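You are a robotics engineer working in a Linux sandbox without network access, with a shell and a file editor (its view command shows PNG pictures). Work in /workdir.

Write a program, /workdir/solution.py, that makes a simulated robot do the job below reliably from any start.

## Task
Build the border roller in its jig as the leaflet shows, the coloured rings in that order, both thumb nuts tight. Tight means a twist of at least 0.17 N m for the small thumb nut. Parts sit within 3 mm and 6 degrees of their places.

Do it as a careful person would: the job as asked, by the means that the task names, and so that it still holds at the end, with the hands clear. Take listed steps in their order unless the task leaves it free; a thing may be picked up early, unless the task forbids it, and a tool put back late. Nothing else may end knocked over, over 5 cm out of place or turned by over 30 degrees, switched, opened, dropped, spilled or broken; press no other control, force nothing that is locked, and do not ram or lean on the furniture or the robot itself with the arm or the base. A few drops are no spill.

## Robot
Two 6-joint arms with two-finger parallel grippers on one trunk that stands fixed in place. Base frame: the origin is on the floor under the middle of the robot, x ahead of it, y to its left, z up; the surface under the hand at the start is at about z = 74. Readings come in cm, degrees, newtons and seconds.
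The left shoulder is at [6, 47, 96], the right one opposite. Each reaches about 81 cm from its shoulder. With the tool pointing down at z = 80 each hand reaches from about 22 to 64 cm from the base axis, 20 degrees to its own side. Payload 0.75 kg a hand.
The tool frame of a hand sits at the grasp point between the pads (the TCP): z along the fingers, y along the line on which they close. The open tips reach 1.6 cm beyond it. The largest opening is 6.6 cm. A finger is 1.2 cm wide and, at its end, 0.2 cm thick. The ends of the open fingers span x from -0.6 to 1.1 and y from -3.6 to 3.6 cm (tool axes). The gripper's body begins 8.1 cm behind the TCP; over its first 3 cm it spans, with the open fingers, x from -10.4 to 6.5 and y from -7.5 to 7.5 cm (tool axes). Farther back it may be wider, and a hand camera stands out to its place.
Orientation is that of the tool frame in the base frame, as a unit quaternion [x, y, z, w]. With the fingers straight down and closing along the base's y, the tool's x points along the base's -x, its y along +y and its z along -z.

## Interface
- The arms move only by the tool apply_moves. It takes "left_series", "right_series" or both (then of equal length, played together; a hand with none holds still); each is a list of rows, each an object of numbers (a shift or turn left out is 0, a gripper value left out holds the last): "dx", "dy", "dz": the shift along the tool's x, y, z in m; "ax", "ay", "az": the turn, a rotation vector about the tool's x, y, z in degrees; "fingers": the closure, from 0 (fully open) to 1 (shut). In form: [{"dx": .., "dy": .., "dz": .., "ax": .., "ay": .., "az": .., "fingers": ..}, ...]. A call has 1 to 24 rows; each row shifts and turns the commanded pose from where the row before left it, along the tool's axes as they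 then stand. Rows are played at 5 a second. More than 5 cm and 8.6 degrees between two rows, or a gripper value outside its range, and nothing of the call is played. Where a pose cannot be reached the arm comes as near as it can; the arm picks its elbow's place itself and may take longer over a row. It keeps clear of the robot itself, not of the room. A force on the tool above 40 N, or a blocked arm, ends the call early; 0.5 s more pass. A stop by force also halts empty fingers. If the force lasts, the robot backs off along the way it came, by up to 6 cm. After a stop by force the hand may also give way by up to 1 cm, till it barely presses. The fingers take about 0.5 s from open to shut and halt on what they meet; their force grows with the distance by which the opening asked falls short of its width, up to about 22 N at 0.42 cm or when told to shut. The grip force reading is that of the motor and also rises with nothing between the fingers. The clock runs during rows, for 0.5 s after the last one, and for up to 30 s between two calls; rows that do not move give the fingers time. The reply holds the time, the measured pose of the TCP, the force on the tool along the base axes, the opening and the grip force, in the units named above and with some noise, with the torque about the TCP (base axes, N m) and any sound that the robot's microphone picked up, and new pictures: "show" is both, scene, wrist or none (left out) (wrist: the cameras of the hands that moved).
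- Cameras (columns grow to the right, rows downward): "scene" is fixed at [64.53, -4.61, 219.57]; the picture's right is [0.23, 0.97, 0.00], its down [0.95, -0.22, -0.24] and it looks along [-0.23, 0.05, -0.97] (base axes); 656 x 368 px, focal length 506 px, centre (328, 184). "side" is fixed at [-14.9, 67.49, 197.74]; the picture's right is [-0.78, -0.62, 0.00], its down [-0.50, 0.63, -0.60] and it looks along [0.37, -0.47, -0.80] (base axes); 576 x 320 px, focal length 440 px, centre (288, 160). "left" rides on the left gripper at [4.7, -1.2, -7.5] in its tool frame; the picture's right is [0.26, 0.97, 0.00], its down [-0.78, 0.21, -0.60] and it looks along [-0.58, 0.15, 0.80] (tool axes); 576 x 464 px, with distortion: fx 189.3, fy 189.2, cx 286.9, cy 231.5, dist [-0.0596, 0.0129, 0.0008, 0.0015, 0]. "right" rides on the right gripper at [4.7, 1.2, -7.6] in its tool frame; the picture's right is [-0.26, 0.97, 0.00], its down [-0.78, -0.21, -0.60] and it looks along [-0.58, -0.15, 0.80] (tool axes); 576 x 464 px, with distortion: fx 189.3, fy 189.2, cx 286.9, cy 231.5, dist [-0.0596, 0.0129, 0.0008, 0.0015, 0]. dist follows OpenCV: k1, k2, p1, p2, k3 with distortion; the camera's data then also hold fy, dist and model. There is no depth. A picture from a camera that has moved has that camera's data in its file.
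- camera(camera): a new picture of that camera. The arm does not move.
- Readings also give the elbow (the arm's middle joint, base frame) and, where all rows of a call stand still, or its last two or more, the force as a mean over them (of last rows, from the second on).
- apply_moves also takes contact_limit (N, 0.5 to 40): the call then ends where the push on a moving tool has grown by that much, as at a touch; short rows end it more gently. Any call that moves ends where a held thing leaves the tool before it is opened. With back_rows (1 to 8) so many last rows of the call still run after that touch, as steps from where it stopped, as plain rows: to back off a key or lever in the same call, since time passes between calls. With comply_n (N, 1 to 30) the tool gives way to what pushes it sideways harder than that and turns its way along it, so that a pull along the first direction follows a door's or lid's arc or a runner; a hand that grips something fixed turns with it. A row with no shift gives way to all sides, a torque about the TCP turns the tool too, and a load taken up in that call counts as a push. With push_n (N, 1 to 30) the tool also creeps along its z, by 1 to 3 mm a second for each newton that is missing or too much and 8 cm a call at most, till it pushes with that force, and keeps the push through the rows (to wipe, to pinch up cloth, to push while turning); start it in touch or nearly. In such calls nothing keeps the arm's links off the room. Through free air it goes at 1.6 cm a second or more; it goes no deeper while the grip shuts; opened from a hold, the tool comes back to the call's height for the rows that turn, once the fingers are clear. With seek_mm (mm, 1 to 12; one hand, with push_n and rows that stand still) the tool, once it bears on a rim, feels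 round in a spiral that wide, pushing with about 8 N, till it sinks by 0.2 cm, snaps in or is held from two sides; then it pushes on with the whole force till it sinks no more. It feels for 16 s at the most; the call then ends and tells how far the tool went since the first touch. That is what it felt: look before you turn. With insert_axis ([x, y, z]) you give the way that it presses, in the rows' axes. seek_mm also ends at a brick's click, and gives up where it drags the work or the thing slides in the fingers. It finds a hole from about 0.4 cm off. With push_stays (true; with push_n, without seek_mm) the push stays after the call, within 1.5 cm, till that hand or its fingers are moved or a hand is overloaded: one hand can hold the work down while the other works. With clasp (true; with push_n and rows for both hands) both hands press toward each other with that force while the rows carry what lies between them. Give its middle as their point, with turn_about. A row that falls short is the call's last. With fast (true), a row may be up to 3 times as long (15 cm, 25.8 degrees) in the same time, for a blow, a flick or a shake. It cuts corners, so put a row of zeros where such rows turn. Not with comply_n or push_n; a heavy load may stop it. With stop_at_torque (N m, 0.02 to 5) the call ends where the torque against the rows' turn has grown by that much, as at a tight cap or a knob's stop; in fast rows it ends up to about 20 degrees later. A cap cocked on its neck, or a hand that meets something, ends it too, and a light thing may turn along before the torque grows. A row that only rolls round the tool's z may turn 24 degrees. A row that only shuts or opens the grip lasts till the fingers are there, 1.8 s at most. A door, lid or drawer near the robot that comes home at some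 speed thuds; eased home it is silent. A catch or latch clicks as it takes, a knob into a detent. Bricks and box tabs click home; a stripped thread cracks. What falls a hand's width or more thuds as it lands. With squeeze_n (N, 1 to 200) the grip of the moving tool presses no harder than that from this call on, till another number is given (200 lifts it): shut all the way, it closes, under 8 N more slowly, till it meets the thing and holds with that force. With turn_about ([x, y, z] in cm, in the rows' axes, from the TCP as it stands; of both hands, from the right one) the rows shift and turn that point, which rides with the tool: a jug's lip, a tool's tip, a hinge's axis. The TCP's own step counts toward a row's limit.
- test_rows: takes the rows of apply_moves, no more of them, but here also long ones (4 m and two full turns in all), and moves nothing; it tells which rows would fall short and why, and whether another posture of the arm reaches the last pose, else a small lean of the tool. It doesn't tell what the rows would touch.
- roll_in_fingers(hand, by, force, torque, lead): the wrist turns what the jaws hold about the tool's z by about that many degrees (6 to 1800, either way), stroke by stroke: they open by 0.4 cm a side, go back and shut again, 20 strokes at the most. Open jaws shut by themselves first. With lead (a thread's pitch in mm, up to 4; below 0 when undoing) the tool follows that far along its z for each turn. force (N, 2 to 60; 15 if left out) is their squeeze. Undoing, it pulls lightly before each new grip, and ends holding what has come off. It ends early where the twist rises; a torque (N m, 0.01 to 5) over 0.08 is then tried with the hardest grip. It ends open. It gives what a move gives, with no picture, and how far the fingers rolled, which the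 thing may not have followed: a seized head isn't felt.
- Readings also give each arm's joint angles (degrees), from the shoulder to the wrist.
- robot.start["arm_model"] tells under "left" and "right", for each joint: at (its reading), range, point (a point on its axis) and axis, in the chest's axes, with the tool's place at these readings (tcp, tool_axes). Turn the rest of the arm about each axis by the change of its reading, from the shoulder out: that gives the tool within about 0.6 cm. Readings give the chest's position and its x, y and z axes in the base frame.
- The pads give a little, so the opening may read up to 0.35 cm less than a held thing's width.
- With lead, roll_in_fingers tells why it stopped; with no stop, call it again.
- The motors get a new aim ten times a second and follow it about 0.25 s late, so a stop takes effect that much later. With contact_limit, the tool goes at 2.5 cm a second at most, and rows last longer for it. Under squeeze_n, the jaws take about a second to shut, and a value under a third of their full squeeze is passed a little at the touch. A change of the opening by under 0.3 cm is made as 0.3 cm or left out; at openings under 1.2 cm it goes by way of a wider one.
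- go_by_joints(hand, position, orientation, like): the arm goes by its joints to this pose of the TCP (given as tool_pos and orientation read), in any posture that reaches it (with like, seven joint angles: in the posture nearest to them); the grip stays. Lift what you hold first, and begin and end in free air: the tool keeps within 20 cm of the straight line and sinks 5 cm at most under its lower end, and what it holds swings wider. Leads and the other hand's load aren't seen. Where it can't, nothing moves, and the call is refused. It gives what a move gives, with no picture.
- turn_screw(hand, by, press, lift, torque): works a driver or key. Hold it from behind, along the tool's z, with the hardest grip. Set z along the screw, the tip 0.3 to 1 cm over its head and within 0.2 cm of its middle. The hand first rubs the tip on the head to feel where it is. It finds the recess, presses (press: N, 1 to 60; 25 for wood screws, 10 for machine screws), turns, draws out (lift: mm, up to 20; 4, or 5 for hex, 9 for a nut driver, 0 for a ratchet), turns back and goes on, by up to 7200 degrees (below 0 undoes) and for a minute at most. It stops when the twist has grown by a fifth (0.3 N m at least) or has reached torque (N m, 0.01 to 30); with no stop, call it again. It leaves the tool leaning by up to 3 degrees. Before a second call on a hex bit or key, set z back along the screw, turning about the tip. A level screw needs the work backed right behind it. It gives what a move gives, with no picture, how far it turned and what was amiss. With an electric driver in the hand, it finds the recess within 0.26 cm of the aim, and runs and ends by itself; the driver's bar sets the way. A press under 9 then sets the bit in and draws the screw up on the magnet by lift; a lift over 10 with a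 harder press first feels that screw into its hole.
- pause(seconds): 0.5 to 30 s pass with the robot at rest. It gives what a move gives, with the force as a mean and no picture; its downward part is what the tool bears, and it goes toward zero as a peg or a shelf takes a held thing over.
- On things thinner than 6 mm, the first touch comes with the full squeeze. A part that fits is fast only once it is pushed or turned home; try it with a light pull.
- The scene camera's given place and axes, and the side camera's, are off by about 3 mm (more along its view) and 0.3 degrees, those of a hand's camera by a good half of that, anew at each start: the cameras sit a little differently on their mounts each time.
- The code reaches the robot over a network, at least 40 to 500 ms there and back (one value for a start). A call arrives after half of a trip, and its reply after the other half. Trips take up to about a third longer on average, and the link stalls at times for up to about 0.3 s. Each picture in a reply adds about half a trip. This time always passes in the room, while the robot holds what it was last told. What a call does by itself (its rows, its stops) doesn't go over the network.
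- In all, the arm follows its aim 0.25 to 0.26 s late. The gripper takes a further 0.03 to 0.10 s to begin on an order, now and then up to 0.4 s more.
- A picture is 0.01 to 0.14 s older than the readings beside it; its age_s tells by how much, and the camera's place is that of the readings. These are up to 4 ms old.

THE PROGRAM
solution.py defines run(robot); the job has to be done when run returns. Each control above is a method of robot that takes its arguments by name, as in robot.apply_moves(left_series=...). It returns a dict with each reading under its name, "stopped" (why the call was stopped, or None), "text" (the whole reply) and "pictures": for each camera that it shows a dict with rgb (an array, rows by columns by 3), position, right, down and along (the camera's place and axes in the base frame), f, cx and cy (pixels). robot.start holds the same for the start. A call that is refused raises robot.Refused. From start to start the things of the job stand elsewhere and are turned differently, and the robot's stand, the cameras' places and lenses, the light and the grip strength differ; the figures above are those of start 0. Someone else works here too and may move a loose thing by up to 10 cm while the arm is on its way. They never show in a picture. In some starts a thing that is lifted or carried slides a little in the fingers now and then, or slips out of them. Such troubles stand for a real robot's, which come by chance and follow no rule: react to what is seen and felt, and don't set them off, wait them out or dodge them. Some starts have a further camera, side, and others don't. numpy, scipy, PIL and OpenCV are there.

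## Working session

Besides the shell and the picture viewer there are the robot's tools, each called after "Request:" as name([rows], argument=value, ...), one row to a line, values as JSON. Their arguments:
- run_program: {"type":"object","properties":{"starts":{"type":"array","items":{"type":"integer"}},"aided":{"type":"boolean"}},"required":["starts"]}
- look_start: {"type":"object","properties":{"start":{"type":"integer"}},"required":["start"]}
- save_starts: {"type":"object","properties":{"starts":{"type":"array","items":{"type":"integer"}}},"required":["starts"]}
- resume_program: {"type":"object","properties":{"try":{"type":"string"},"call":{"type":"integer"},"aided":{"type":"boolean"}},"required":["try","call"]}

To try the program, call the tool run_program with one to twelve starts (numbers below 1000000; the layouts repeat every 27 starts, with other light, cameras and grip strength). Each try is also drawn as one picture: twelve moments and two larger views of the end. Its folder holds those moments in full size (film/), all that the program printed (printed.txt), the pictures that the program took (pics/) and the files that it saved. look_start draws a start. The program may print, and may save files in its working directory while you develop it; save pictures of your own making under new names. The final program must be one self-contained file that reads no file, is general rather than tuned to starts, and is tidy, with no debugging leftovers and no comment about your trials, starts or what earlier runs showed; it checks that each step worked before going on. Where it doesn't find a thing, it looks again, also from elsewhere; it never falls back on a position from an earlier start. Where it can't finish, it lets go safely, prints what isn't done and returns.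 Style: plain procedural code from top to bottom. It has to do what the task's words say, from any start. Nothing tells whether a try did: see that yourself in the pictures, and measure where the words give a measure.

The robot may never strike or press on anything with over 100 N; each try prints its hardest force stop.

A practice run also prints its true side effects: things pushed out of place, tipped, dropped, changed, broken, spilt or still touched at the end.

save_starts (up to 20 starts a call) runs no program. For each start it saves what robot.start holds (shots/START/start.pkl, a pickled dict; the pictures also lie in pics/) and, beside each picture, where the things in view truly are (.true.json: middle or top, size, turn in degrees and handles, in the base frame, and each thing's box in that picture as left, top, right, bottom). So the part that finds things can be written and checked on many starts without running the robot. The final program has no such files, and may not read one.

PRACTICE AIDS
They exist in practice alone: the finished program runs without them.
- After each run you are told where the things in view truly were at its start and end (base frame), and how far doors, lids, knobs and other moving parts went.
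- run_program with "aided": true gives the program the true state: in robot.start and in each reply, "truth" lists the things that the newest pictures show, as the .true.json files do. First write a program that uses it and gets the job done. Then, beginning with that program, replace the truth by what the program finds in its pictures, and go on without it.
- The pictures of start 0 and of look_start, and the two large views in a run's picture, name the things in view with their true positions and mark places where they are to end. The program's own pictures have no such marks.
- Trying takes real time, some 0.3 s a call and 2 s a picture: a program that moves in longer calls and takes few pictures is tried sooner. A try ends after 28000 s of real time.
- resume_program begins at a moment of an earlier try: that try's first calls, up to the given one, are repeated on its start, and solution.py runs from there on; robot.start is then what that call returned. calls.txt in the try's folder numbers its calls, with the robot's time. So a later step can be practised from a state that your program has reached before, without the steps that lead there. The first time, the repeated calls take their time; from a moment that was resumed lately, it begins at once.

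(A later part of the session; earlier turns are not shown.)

View /workdir/runs/024_start6/film.png

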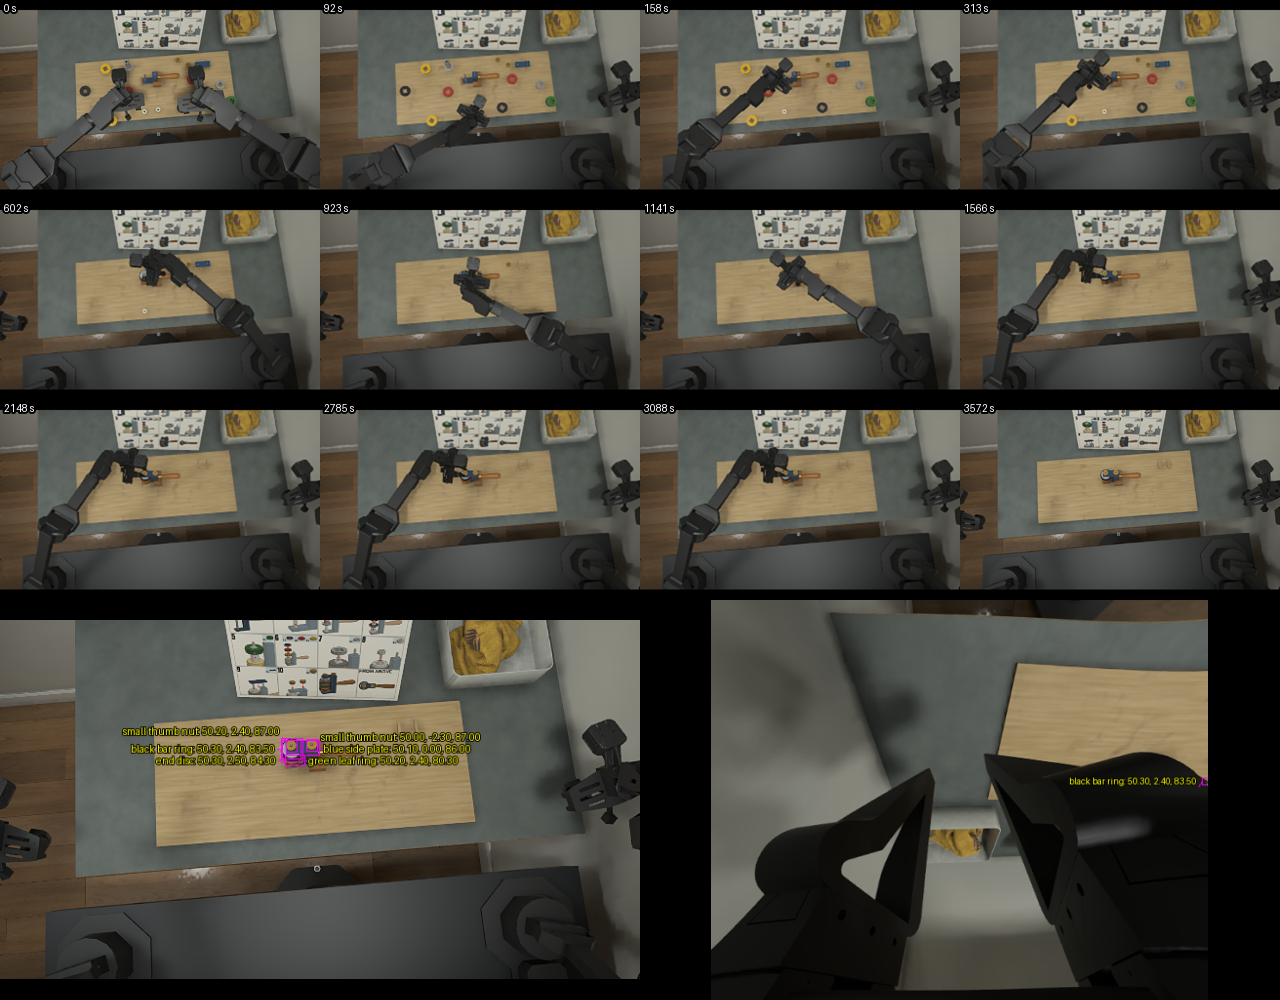

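```bash
cd /workdir/runs/024_start6; sed -n 1,300p dev.txt | cut -c1-170
```

```text
  20   55  list 14 True 14
  20   55 CP fit the bush real 64
  20   55  plan bush 0.90 left [33.97 -1.83 74.93]
  21   82      again 0.65 [-0.01  0.12  0.02 -0.02  0.01 -0.  ]
  23   85      again 0.63 [ 0.06 -0.   -0.   -0.03 -0.01  0.  ]
  30   92      held 0.74 [ 0.01  0.    0.02  0.21 -0.04 -0.12]
  30   92  took 2.06 32.20 [ 0.01  0.    0.05 -0.02 -0.03 -0.11]
  31   97      held 0.71 [-0.    0.01  0.   -0.07  0.15  0.04]
  31   97      work 0.54 moved [ 0.02 -0.01  0.05 -0.13] jig [45.76 -0.98 74.95]
  33   99    peck 13.10 OK f-0.06 l-0.11 z-0.69 t-0.2,0.5 y-0.1 hd -5
  41  108    peck 10.80 OK f-0.21 l0.02 z-0.90 t-0.0,0.9 y0.1 hd -5
  44  115      work 0.54 moved [-0.13 -0.02 -0.07  1.22] jig [45.76 -0.98 74.95]
  44  115      axle 0.57 [ 0.02  0.03 -0.07]
  44  115 CP fit the core real 122
  44  115  plan core 0.82 left [57.45 11.22 74.91]
  45  120      again 0.71 [ 0.05 -0.13 -0.11 -0.26 -0.05  0.64]
  47  123      again 0.64 [-0.01  0.13  0.2   0.55  0.01  0.32]
  55  132      held 0.62 [-0.01  0.01  0.12 -0.2  -0.46 -0.14]
  55  132  took 1.91 32.60 [ 0.09  0.01  0.22  0.02 -0.67 -0.23]
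  57  138      held 0.59 [-0.01 -0.02  0.02  0.01 -0.15  0.09]
  57  138      work 0.53 moved [-0.05  0.05  0.01  0.63] jig [45.77 -1.02 74.93]
  65  147    peck 13.10 OK f-0.04 l-0.05 z-1.00 t0.0,1.1 y-0.1 hd -4
  71  153    peck 10.80 OK f-0.14 l0.09 z-0.63 t-0.5,0.5 y0.2 hd -4
  74  162      work 0.55 moved [ 0.02 -0.09 -0.14 -0.05] jig [45.76 -0.99 74.92]
  74  162      axle 0.63 [ 0.05  0.03 -0.03]
  74  162 CP fit the black ring real 175
  74  162  plan black ring 0.82 left [46.88 34.15 75.01]
  75  168      again 0.54 [-0.1   0.04  0.13 -0.28  0.04 -0.64]
  77  171      again 0.54 [-0.01  0.08 -0.12 -0.3   0.1   0.19]
  85  181      held 0.63 [-0.06  0.07  0.16  0.3  -0.35  0.28]
  85  181  took 5.11 32.50 [-0.15  0.07  0.31 -0.05 -0.67  0.27]
  87  190      held 0.58 [-0.1  -0.05  0.08 -0.   -0.19 -0.39]
  87  190      work 0.59 moved [-0.    0.05 -0.01 -0.06] jig [45.75 -1.03 74.91]
  93  199    hook 9.88 no f0.16 l0.13 z-0.33 t0.1,-0.3 y-0.1 hd -28
  95  203      held 0.57 [ 0.08 -0.   -0.21  0.45  0.7   0.3 ]
  95  203      work 0.57 moved [ 0.1   0.03 -0.02 -0.81] jig [45.76 -1.05 74.9 ]
 100  211    hook 9.88 OK f0.03 l-0.07 z-0.73 t-0.2,0.1 y-0.1 hd -26
 103  219      work 0.55 moved [-0.07 -0.09  0.03  0.49] jig [45.77 -1.03 74.91]
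 103  219      axle 0.42 [-0.05  0.06  0.03]
 103  219 CP fit the red ring real 257
 103  219  plan red ring 0.85 left [44.37 12.53 75.  ]
 104  222      again 0.70 [-0.04  0.1   0.07  0.03  0.1   0.6 ]
 106  225      again 0.75 [ 0.04 -0.01 -0.05  0.04 -0.07  0.38]
 113  233      held 0.68 [-0.12  0.04  0.11  0.23 -0.76  0.93]
 113  233  took 5.13 33.00 [-0.04  0.04  0.18  0.35 -0.56  1.29]
 114  238      held 0.70 [-0.01 -0.    0.02  0.08  0.04 -0.05]
 114  238      work 0.55 moved [-0.03  0.07  0.01  0.53] jig [45.76 -1.08 74.93]
 120  247    hook 9.88 no f0.11 l0.25 z0.03 t0.5,-0.7 y0.4 hd -54
 122  250      held 0.71 [ 0.    0.01  0.01  0.07 -0.01  0.09]
 122  250      work 0.53 moved [ 0.3   0.02  0.14 -2.84] jig [45.79 -0.99 75.03]
 125  257    hook 9.88 OK f0.20 l-0.08 z-0.53 t-0.2,-0.1 y0.0 hd -38
 128  265      work 0.44 moved [-0.12 -0.05 -0.05  0.96] jig [45.77 -1.03 74.99]
 128  265      axle 0.53 [-0.07  0.06  0.16]
 128  265 CP fit the yellow ring real 336
 128  265  plan yellow ring 0.89 left [57.36 23.11 75.  ]
 130  272      again 0.64 [-0.08  0.05  0.06  0.02  0.35 -0.17]
 132  275      again 0.58 [ 0.01  0.01 -0.01  0.02 -0.19  0.18]
 139  284      held 0.69 [-0.05  0.05  0.16  0.21 -0.47 -0.35]
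 139  284  took 5.11 32.40 [-0.06  0.05  0.1   0.11 -0.6  -0.26]
 140  289      held 0.61 [ 0.23 -0.02  0.47  0.44  1.94  2.03]
 140  289      work 0.49 moved [-0.02  0.05 -0.05  0.76] jig [45.79 -1.01 74.95]
 143  296    hook 9.88 no f0.38 l0.14 z-0.17 t-0.2,-0.5 y0.3 hd -7
 145  299      held 0.68 [ 0.02 -0.   -0.    0.07  0.13  0.09]
 145  299      work 0.52 moved [ 0.1  -0.04 -0.02 -1.25] jig [45.78 -0.99 74.94]
 148  305    hook 9.88 OK f0.18 l0.01 z-0.62 t-0.1,-0.1 y-0.1 hd -4
 151  313      work 0.50 moved [ 0.07 -0.06 -0.   -0.82] jig [45.79 -1.02 74.93]
 151  313      axle 0.48 [-0.1   0.06  0.15]
 151  313 CP fit the green ring real 411
 151  313  plan green ring 0.55 right [ 34.51 -38.56  75.06]
 153  322      again 0.68 [ 0.05 -0.15 -0.    0.04  0.05  0.62]
 155  325      again 0.68 [-0.02  0.01 -0.05  0.08 -0.01 -0.33]
 160  331      held 0.64 [-0.09 -0.01  0.18 -0.24 -0.48 -0.13]
 160  331  took 5.11 32.20 [-0.11 -0.01  0.18 -0.12 -0.4  -0.18]
 162  338      held 0.65 [-0.01  0.01  0.    0.22  0.01  0.36]
 162  338      work 0.59 moved [ 0.06  0.13  0.05 -0.32] jig [45.87 -0.93 74.94]
 162  338 Setback: a pose is beyond the reach of the right arm
 162  338 CP fit the green ring real 436
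 164  345      held 0.61 [ 0.01  0.02  0.   -0.11 -0.04 -0.21]
 169  351      again 0.70 [-0.21 -0.06  0.08  0.19 -0.02  0.61]
 169  351  plan green ring 0.90 left [39.62  0.93 75.01]
 171  362      again 0.64 [-0.02  0.17 -0.01 -0.03  0.02 -0.88]
 173  364      again 0.60 [ 0.02  0.01  0.   -0.04  0.01 -0.08]
 180  374      held 0.54 [-0.01 -0.    0.03  0.35 -0.12  0.03]
 180  374  took 5.17 32.00 [ 0.25 -0.    0.11  0.26  0.19  0.06]
 182  380      held 0.57 [-0.01  0.01  0.02  0.29  0.09  0.04]
 182  380      work 0.57 moved [-0.08 -0.08 -0.12  0.5 ] jig [45.77 -1.06 74.87]
 185  387    hook 9.88 no f0.27 l0.24 z0.13 t0.2,-0.8 y0.1 hd -29
 187  390      held 0.56 [-0.    0.01 -0.    0.42  0.09  0.13]
 187  390      work 0.58 moved [ 0.16 -0.13  0.08 -0.72] jig [45.9  -1.18 74.94]
 193  400    hook 9.88 OK f0.11 l0.01 z-0.67 t-0.2,0.0 y0.2 hd -18
 196  407      work 0.53 moved [ 0.05 -0.09 -0.01  0.01] jig [45.93 -1.22 74.92]
 196  407      axle 0.41 [-0.04 -0.01  0.13]
 196  407 CP fit the yellow ring real 534
 196  407  plan yellow ring 0.77 left [30.66 21.53 75.05]
 198  414      again 0.71 [ 0.02 -0.02 -0.01  0.05 -0.1   0.31]
 200  417      again 0.70 [ 0.04  0.    0.   -0.06 -0.01 -0.15]
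 205  424      held 0.67 [-0.11  0.04  0.22  0.6  -0.58 -0.58]
 205  424  took 5.15 33.20 [-0.05  0.04  0.25  0.6  -0.74 -0.33]
 207  432      held 0.67 [-0.02 -0.02 -0.01  0.13  0.09  0.02]
 207  432      work 0.47 moved [-0.03 -0.06 -0.08  0.1 ] jig [45.9  -1.3  74.86]
 210  438    hook 9.88 OK f0.02 l0.05 z-0.81 t0.1,0.3 y0.0 hd -18
 213  444      work 0.48 moved [-0.02  0.14  0.14  0.51] jig [45.91 -1.19 74.97]
 213  444      axle 0.47 [-0.07  0.11  0.09]
 213  444 CP fit the red ring real 595
 213  444  plan red ring 0.75 right [ 48.   -20.52  74.93]
 215  454      again 0.67 [ 0.09 -0.19  0.13 -0.02  0.14 -0.19]
 217  457      again 0.56 [ 0.03 -0.05 -0.04  0.03 -0.    0.98]
 221  463      held 0.61 [-0.01  0.01  0.13 -1.36 -0.52  0.17]
 221  463  took 5.11 32.70 [-0.05  0.01  0.18 -1.44 -0.55  0.03]
 223  470      held 0.69 [-0.04  0.02  0.11  0.33 -0.41  0.71]
 223  470      work 0.52 moved [ 0.1   0.   -0.   -0.54] jig [46.02 -1.16 74.95]
 229  480    hook 9.88 no f0.38 l0.01 z-0.10 t-0.6,-0.7 y-0.1 hd 29
 231  483      held 0.68 [ 0.01 -0.01 -0.01  0.1   0.19  0.06]
 231  483      work 0.53 moved [-0.02 -0.02  0.03  0.15] jig [46.01 -1.17 74.97]
 237  492    hook 9.88 OK f0.19 l-0.00 z-0.68 t-0.1,-0.1 y0.4 hd 34
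 240  498      work 0.55 moved [-0.06  0.04  0.    0.16] jig [45.99 -1.17 74.98]
 240  498      axle 0.58 [-0.07 -0.08 -0.04]
 240  498 CP fit the black ring real 679
 240  498  plan black ring 0.82 right [ 33.85 -13.85  74.99]
 241  504      again 0.56 [ 0.29 -0.43  0.11 -0.36 -0.21  0.27]
 243  506      again 0.55 [-0.02  0.07 -0.08 -0.16 -0.1   0.01]
 249  514      held 0.64 [-0.07 -0.01  0.14 -0.26 -0.43  0.32]
 249  514  took 5.11 32.90 [-0.14 -0.01  0.15 -0.29 -0.61  0.25]
 251  521      held 0.64 [ 0.2   0.03  0.48 -0.55  0.46 -0.59]
 251  521      work 0.49 moved [-0.04 -0.07 -0.06  0.85] jig [46.01 -1.19 74.96]
 257  530    hook 9.88 no f0.24 l0.01 z-0.03 t-0.3,-0.3 y-0.1 hd 23
 259  534      held 0.64 [-0.01  0.   -0.01 -0.04 -0.45  0.  ]
 259  534      work 0.49 moved [-0.03 -0.01 -0.01  0.13] jig [45.98 -1.2  74.94]
 262  541    hook 9.88 no f0.30 l-0.06 z-0.00 t-0.3,-0.6 y0.0 hd 24
 264  544      held 0.65 [-0.   -0.01  0.01  0.01 -0.5   0.04]
 264  544      work 0.49 moved [-0.01  0.03 -0.01  0.2 ] jig [46.02 -1.17 74.93]
 269  556    TEXT ['stopped in row 3 (right hand): it sank and bears again, or is held from two sides; the commanded pose is now the measured one']
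 270  556    seek 9.88 OK f0.30 l-0.23 z-0.95 t-0.4,-1.4 y0.3 hd 24
 273  561      work 0.51 moved [ 0.08  0.02  0.02 -0.82] jig [45.99 -1.16 74.94]
 273  561      axle 0.48 [ 0.04 -0.04  0.07]
 273  561 CP fit the end disc real 796
 273  561  plan end disc 0.78 right [ 43.68 -34.31  74.93]
 275  570      again 0.63 [ 0.15 -0.18  0.02  0.05 -0.06 -0.3 ]
 277  572      again 0.69 [ 0.01 -0.01  0.04 -0.03 -0.02  0.35]
 285  582      held 0.69 [ 0.01  0.   -0.01  0.08  0.01  0.03]
 285  582  took 4.24 32.80 [ 0.03  0.    0.06  0.01 -0.12 -0.16]
 287  590      held 0.84 [-0.02  0.02  0.02  0.09 -0.03  0.07]
 287  590      work 0.48 moved [ 0.01  0.01  0.   -0.14] jig [46.02 -1.16 74.94]
 291  598    hook 9.88 OK f0.02 l-0.09 z-0.82 t0.1,0.3 y-0.1 hd 31
 293  602      work 0.56 moved [ 0.01  0.01  0.05 -0.08] jig [45.99 -1.15 74.98]
 293  602      axle 0.87 [ 0.03  0.03 -0.03]
 293  602 CP fit the bush real 845
 293  602  plan bush 0.84 left [33.64  5.08 74.89]
 295  613      again 0.68 [ 0.15 -0.08  0.05 -0.02  0.    0.  ]
 297  616      again 0.72 [ 0.02  0.01  0.02 -0.01 -0.05  0.  ]
 301  621      held 0.78 [ 0.   -0.    0.01  0.23  0.04 -0.13]
 301  621  took 1.98 33.30 [ 0.03 -0.    0.03  0.26  0.03 -0.03]
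 302  625      held 0.72 [ 0.02 -0.   -0.02  0.12 -0.01 -0.07]
 302  625      work 0.55 moved [-0.06  0.06 -0.03  0.32] jig [45.94 -1.19 74.96]
 309  633    peck 13.10 OK f-0.18 l-0.21 z-0.62 t-0.7,1.4 y-0.2 hd -27
 317  641    peck 10.80 OK f0.07 l-0.08 z-0.63 t-0.2,0.6 y-0.3 hd -27
 320  645      work 0.57 moved [ 0.   -0.02  0.    0.18] jig [45.96 -1.19 74.96]
 320  645      axle 0.59 [0.01 0.   0.13]
 320  645 CP fit the side plate real 897
 320  645  plan side plate 0.85 right [ 55.09 -26.64  75.65]
 322  654      again 0.85 [ 0.15 -0.12  0.16 -0.23  0.05 -0.07]
 324  657      again 0.86 [-0.01 -0.    0.02  0.29 -0.07 -0.08]
 331  665      held 0.83 [ 0.01  0.02  0.01 -0.03  0.06  0.09]
 331  665  took 2.88 33.50 [-0.05  0.02 -0.07  0.09 -0.27 -0.2 ]
 332  670      held 0.83 [0.01 0.   0.   0.04 0.02 0.03]
 332  670      work 0.50 moved [-0.08 -0.02  0.05 -0.03] jig [45.95 -1.19 75.05]
 334  673    peck 13.10 no f0.08 l-0.18 z-0.01 t0.1,-0.2 y-0.1 hd 41
 336  676      held 0.81 [ 0.01  0.01  0.01 -0.04  0.09  0.  ]
 336  676      work 0.48 moved [ 0.04  0.03 -0.06  0.55] jig [46.   -1.16 74.98]
 343  682    peck 13.10 no f0.03 l0.02 z0.00 t0.1,-0.1 y-0.1 hd 41
 345  685      held 0.82 [-0.    0.01  0.    0.02 -0.01 -0.  ]
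 345  685      work 0.51 moved [-0.03 -0.02  0.02  0.41] jig [45.99 -1.17 75.  ]
 347  695    TEXT ['stopped in row 3 (right hand): it sank and bears again, or is held from two sides; the commanded pose is now the measured one']
 348  696    seek 13.10 OK f0.02 l-0.10 z-2.21 t0.3,-0.3 y1.0 hd 43
 350  699      work 0.50 moved [ 0.06 -0.02  0.02 -0.8 ] jig [45.99 -1.14 75.01]
 350  699      axle 0.72 [-0.04  0.06  0.09]
 350  699 CP fit the nut real 983
 350  699  plan nut 0.93 right [ 58.7  -14.25  74.87]
 351  704      again 0.68 [ 0.24 -0.11  0.03 -0.03 -0.03  0.  ]
 353  707      again 0.67 [-0.01  0.01  0.04  0.01  0.02 -0.  ]
 358  714      held 0.78 [-0.11  0.02 -0.06 -0.08 -0.22  0.05]
 358  714  took 2.26 32.70 [-0.09  0.02 -0.03 -0.09 -0.2   0.21]
 359  718      held 0.78 [ 0.01  0.01  0.    0.01  0.13 -0.01]
 359  718      work 0.53 moved [-0.07  0.01 -0.05  1.51] jig [45.96 -1.17 74.96]
 367  727    peck 13.10 OK f-0.19 l0.15 z-0.73 t0.3,0.7 y-0.0 hd 2
 370  730      work 0.53 moved [ 0.08  0.03 -0.06 -0.98] jig [45.97 -1.12 74.91]
 370  730      axle 0.70 [-0.04 -0.01  0.04]
 370  730 CP fit the nut real 1023
 371  736      work 0.73 moved [ 0.04 -0.12  0.2   0.16] jig [46.03 -1.25 75.11]
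 371  736      nut 0.57
 375  745    stroke right 120.00 twist 0.09 [-0.01  0.01  0.06]
 377  751      work 0.59 moved [ 0.04 -0.04  0.   -0.58] jig [46.03 -1.22 75.09]
 377  751      nut 0.57
 380  759    stroke right 120.00 twist 0.10 [-0.14  0.1   0.01]
 384  771    stroke right 120.00 twist 0.08 [-0.08  0.1   0.05]
 388  784    stroke right 120.00 twist 0.12 [-0.03  0.08 -0.07]
 392  796    stroke right 120.00 twist 0.14 [-0.03  0.07  0.09]
 396  809    stroke right 120.00 twist 0.13 [-0.03  0.08  0.04]
 400  821    stroke right 120.00 twist 0.10 [-0.11  0.07  0.07]
 402  828      work 0.62 moved [ 0.03 -0.   -0.02 -0.69] jig [46.02 -1.19 75.08]
 402  828      nut 0.40
 404  835    stroke right 120.00 twist 0.11 [-0.    0.04  0.03]
 408  847    stroke right 120.00 twist 0.06 [-0.11  0.11  0.05]
 412  860    stroke right 120.00 twist 0.12 [0.06 0.09 0.05]
 416  872    stroke right 120.00 twist 0.10 [-0.02  0.08 -0.01]
 420  884    stroke right 120.00 twist 0.09 [0.04 0.06 0.06]
 424  897    stroke right 120.00 twist 0.07 [-0.05  0.1  -0.01]
 426  903      work 0.60 moved [-0.02 -0.02  0.02  0.22] jig [46.01 -1.19 75.1 ]
 426  903      nut 0.20
 428  910    stroke right 120.00 twist 0.13 [-0.01  0.12  0.01]
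 432  923    stroke right 120.00 twist 0.14 [-0.08  0.14  0.09]
 436  935    stroke right 120.00 twist 0.10 [-0.1   0.13 -0.02]
 440  948    stroke right 120.00 twist 0.15 [-0.05  0.11 -0.09]
 444  960    stroke right 120.00 twist 0.33 [-0.02  0.11  0.05]
 448  973    stroke right 120.00 twist 0.21 [-0.02  0.1  -0.04]
 450  979      work 0.60 moved [ 0.05 -0.02 -0.   -0.35] jig [46.02 -1.2  75.09]
 450  979      nut 0.05
 452  986    stroke right 120.00 twist 0.22 [0.04 0.11 0.04]
 456  998    stroke right 120.00 twist 0.26 [0.06 0.13 0.  ]
 460 1011    stroke right 120.00 twist 0.22 [-0.01  0.12 -0.05]
 464 1023    stroke right 120.00 twist 0.23 [-0.03  0.13 -0.02]
 468 1036    stroke right 120.00 twist 0.29 [-0.02  0.12 -0.05]
 472 1048    stroke right 120.00 twist 0.30 [-0.03  0.12 -0.04]
 474 1055      work 0.46 moved [ 0.08 -0.02  0.01 -0.19] jig [46.06 -1.21 75.1 ]
 474 1055      nut 0.04
 476 1061    stroke right 120.00 twist 0.37 [-0.1   0.15 -0.05]
 480 1074    stroke right 120.00 twist 0.33 [-0.16  0.19 -0.05]
 484 1086    stroke right 120.00 twist 0.30 [-0.16  0.18 -0.03]
 488 1098    stroke right 120.00 twist 0.34 [-0.17  0.2   0.05]
 492 1111    stroke right 120.00 twist 0.36 [-0.18  0.2   0.04]
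 494 1117      work 0.63 moved [-0.04  0.03 -0.02  0.01] jig [46.04 -1.19 75.09]
 494 1117      nut 0.05
 495 1119 CP fit the nut real 2063
 495 1119  plan nut 0.90 right [ 55.49 -19.27  74.87]
 496 1124      again 0.64 [ 0.33 -0.13 -0.01 -0.02 -0.05  0.  ]
 498 1126      again 0.68 [-0.02  0.01  0.08 -0.04  0.04 -0.  ]
 507 1136      held 0.79 [-0.02  0.   -0.02 -0.02  0.1   0.01]
 507 1136  took 2.28 33.40 [-0.07  0.   -0.    0.21  0.02  0.73]
 508 1141      held 0.75 [-0.01  0.02  0.    0.01  0.12 -0.  ]
 508 1141      work 0.55 moved [-0.06  0.11 -0.13 -1.  ] jig [45.96 -1.15 74.95]
 516 1150    peck 13.10 no f0.03 l0.04 z-0.38 t-0.2,0.2 y0.2 hd -1
 518 1152      held 0.73 [-0.01  0.01 -0.01  0.05  0.05 -0.03]
 518 1152      work 0.54 moved [-0.2   0.04  0.03  2.03] jig [45.95 -1.14 74.99]
 523 1158    peck 13.10 no f-0.02 l0.07 z-0.02 t0.0,0.1 y-0.1 hd -1
 525 1161      held 0.76 [ 0.01 -0.    0.01  0.01  0.11 -0.01]
 525 1161      work 0.54 moved [-0.01 -0.01 -0.02 -0.  ] jig [45.94 -1.14 74.97]
 531 1184    seek 13.10 OK f0.09 l0.03 z-1.14 t0.1,-0.1 y-0.1 hd -1
 533 1186      work 0.52 moved [-0.11 -0.01  0.    1.89] jig [45.98 -1.15 74.96]
 533 1186      axle 0.71 [0.   0.02 0.05]
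 533 1186 CP tighten a nut real 2213
 535 1198      work 0.47 moved [-0.05  0.09 -0.01  0.11] jig [45.98 -1.01 74.94]
 535 1198      nut 0.61
 541 1209    stroke left 120.00 twist 0.09 [ 0.12 -0.11  0.2 ]
 543 1216      work 0.32 moved [ 0.19 -0.04 -0.04 -1.45] jig [45.99 -1.08 74.91]
 543 1216      nut 0.62
 545 1222    stroke left 120.00 twist 0.11 [ 0.06 -0.04  0.23]
 549 1234    stroke left 120.00 twist 0.07 [ 0.06 -0.01  0.13]
 553 1247    stroke left 120.00 twist 0.10 [0.09 0.01 0.18]
 557 1259    stroke left 120.00 twist 0.13 [0.09 0.03 0.15]
 561 1272    stroke left 120.00 twist 0.12 [0.07 0.04 0.2 ]
 565 1284    stroke left 120.00 twist 0.09 [0.09 0.03 0.18]
 567 1291      work 0.48 moved [ 0.09  0.11  0.06 -1.31] jig [45.97 -1.07 74.94]
 567 1291      nut 0.39
 569 1298    stroke left 120.00 twist 0.10 [ 0.01 -0.04  0.15]
 573 1310    stroke left 120.00 twist 0.06 [-0.01 -0.07  0.12]
 577 1323    stroke left 120.00 twist 0.09 [-0.   -0.08  0.15]
 581 1335    stroke left 120.00 twist 0.08 [ 0.05 -0.1   0.23]
 585 1348    stroke left 120.00 twist 0.04 [ 0.02 -0.11  0.09]
 589 1360    stroke left 120.00 twist 0.10 [ 0.03 -0.12  0.17]
 591 1367      work 0.43 moved [ 0.06 -0.08 -0.01 -0.86] jig [45.97 -1.1  74.94]
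 591 1367      nut 0.19
 593 1373    stroke left 120.00 twist 0.12 [ 0.04 -0.03  0.18]
 597 1386    stroke left 120.00 twist 0.10 [-0.06 -0.14  0.17]
 601 1398    stroke left 120.00 twist 0.13 [-0.06 -0.16  0.18]
 605 1410    stroke left 120.00 twist 0.09 [-0.01 -0.08  0.19]
 611 1425    stroke left 120.00 twist 0.11 [-0.03 -0.18  0.27]
 615 1437    stroke left 120.00 twist 0.19 [-0.1  -0.26  0.2 ]
 617 1444      work 0.42 moved [-0.    0.05 -0.01  0.06] jig [45.97 -1.06 74.94]
 617 1444      nut 0.03
 619 1450    stroke left 120.00 twist 0.17 [-0.06 -0.25  0.27]
 623 1463    stroke left 120.00 twist 0.17 [-0.1  -0.31  0.27]
 627 1475    stroke left 120.00 twist 0.17 [-0.08 -0.25  0.25]
 631 1488    stroke left 120.00 twist 0.20 [-0.07 -0.23  0.31]
 635 1500    stroke left 120.00 twist 0.19 [-0.05 -0.16  0.27]
 639 1512    stroke left 120.00 twist 0.20 [-0.02 -0.12  0.26]
 641 1519      work 0.47 moved [-0.01 -0.    0.02  0.39] jig [45.99 -1.09 74.95]
 641 1519      nut 0.02
 643 1526    stroke left 120.00 twist 0.26 [-0.   -0.17  0.21]
 647 1538    stroke left 120.00 twist 0.26 [-0.01 -0.08  0.24]
 653 1552    stroke left 120.00 twist 0.17 [-0.03 -0.58  1.07]
 657 1565    stroke left 120.00 twist 0.25 [ 0.1  -0.01  0.16]
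 661 1578    stroke left 120.00 twist 0.27 [ 0.09 -0.13  0.26]
 663 1584 Setback: a nut does not get tight
 663 1584 CP tighten a nut real 3296
 664 1586      work 0.46 moved [ 0.1  -0.19 -0.04 -0.24] jig [46.08 -1.25 74.91]
 664 1586      nut 0.03
 668 1596    stroke left 120.00 twist 0.30 [-0.03  0.02  0.02]
 670 1602      work 0.45 moved [-0.03 -0.01  0.    0.09] jig [46.04 -1.23 74.92]
 670 1602      nut 0.05
 674 1611    stroke left 120.00 twist 0.29 [-0.07 -0.1   0.07]
```

```bash
cd /workdir/runs/024_start6; sed -n '300,312p;505,523p' dev.txt | cut -c1-200; tail -30 printed.txt | cut -c1-300; sed -n '372,390p' calls.txt | cut -c1-200
```

```text
 674 1611    stroke left 120.00 twist 0.29 [-0.07 -0.1   0.07]
 680 1625    stroke left 120.00 twist 0.28 [-0.02  0.03 -0.1 ]
 686 1640    stroke left 120.00 twist 0.34 [-0.06 -0.15  0.17]
 690 1652    stroke left 120.00 twist 0.37 [-0.05 -0.13  0.18]
 694 1664    stroke left 120.00 twist 0.36 [-0.05 -0.1   0.21]
 698 1677    stroke left 120.00 twist 0.37 [-0.03 -0.12  0.21]
 700 1683      work 0.43 moved [ 0.03 -0.03  0.05 -0.34] jig [46.04 -1.27 74.96]
 700 1683      nut 0.02
 702 1690    stroke left 120.00 twist 0.39 [-0.06 -0.18  0.2 ]
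 706 1702    stroke left 120.00 twist 0.38 [-0.06 -0.13  0.22]
 710 1715    stroke left 120.00 twist 0.41 [-0.06 -0.09  0.19]
 714 1727    stroke left 120.00 twist 0.35 [-0.07 -0.12  0.2 ]
 718 1740    stroke left 120.00 twist 0.42 [-0.09 -0.24  0.18]
1287 3451    stroke left 120.00 twist 0.46 [-0.06 -0.2   0.25]
1289 3457      work 0.45 moved [-0.   -0.03  0.01 -0.09] jig [46.24 -1.62 74.94]
1289 3457      nut 0.04
1291 3464    stroke left 120.00 twist 0.41 [-0.05 -0.16  0.22]
1295 3476    stroke left 120.00 twist 0.44 [-0.07 -0.14  0.14]
1299 3489    stroke left 120.00 twist 0.46 [-0.06 -0.14  0.2 ]
1303 3501    stroke left 120.00 twist 0.44 [-0.07 -0.19  0.21]
1307 3513    stroke left 120.00 twist 0.41 [-0.01 -0.09  0.26]
1309 3520 Setback: a nut does not get tight
1309 3520 CP tighten a nut real 8700
1310 3522      work 0.48 moved [ 0.07 -0.01  0.   -0.06] jig [46.31 -1.66 74.93]
1310 3522      nut 0.05
1316 3533    stroke left 120.00 twist 0.42 [-0.12 -0.31  0.09]
1318 3540      work 0.44 moved [-0.07 -0.04  0.02  0.09] jig [46.24 -1.68 74.96]
1318 3540      nut 0.04
1322 3549    stroke left 120.00 twist 0.42 [-0.07 -0.26  0.17]
1328 3562    TEXT ['stopped in row 16 (left hand): the held thing left the tool; the commanded pose is now the measured one']
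1329 3563 Setback: the left arm was stopped: stopped in row 16 (left hand): the held thing left the tool; the commanded pose is now the measured one
1333 3572 Not done: tighten a nut.
162 Setback: a pose is beyond the reach of the right arm
663 Setback: a nut does not get tight
792 Setback: a nut does not get tight
919 Setback: a nut does not get tight
1048 Setback: a nut does not get tight
1179 Setback: a nut does not get tight
1309 Setback: a nut does not get tight
1329 Setback: the left arm was stopped: stopped in row 16 (left hand): the held thing left the tool; the commanded pose is now the measured one
1333 Not done: tighten a nut.
real 8808 s
372 736.7 s go_by_joints
373 738.5 s apply_moves
374 739.8 s apply_moves
375 744.8 s apply_moves
376 745.9 s apply_moves
377 751.3 s apply_moves
378 752.8 s apply_moves
379 753.9 s apply_moves
380 758.9 s apply_moves
381 760.1 s apply_moves
382 765.1 s apply_moves
383 766.3 s apply_moves
384 771.3 s apply_moves
385 772.5 s apply_moves
386 777.5 s apply_moves
387 778.7 s apply_moves
388 783.7 s apply_moves
389 784.8 s apply_moves
390 790.0 s apply_moves
```

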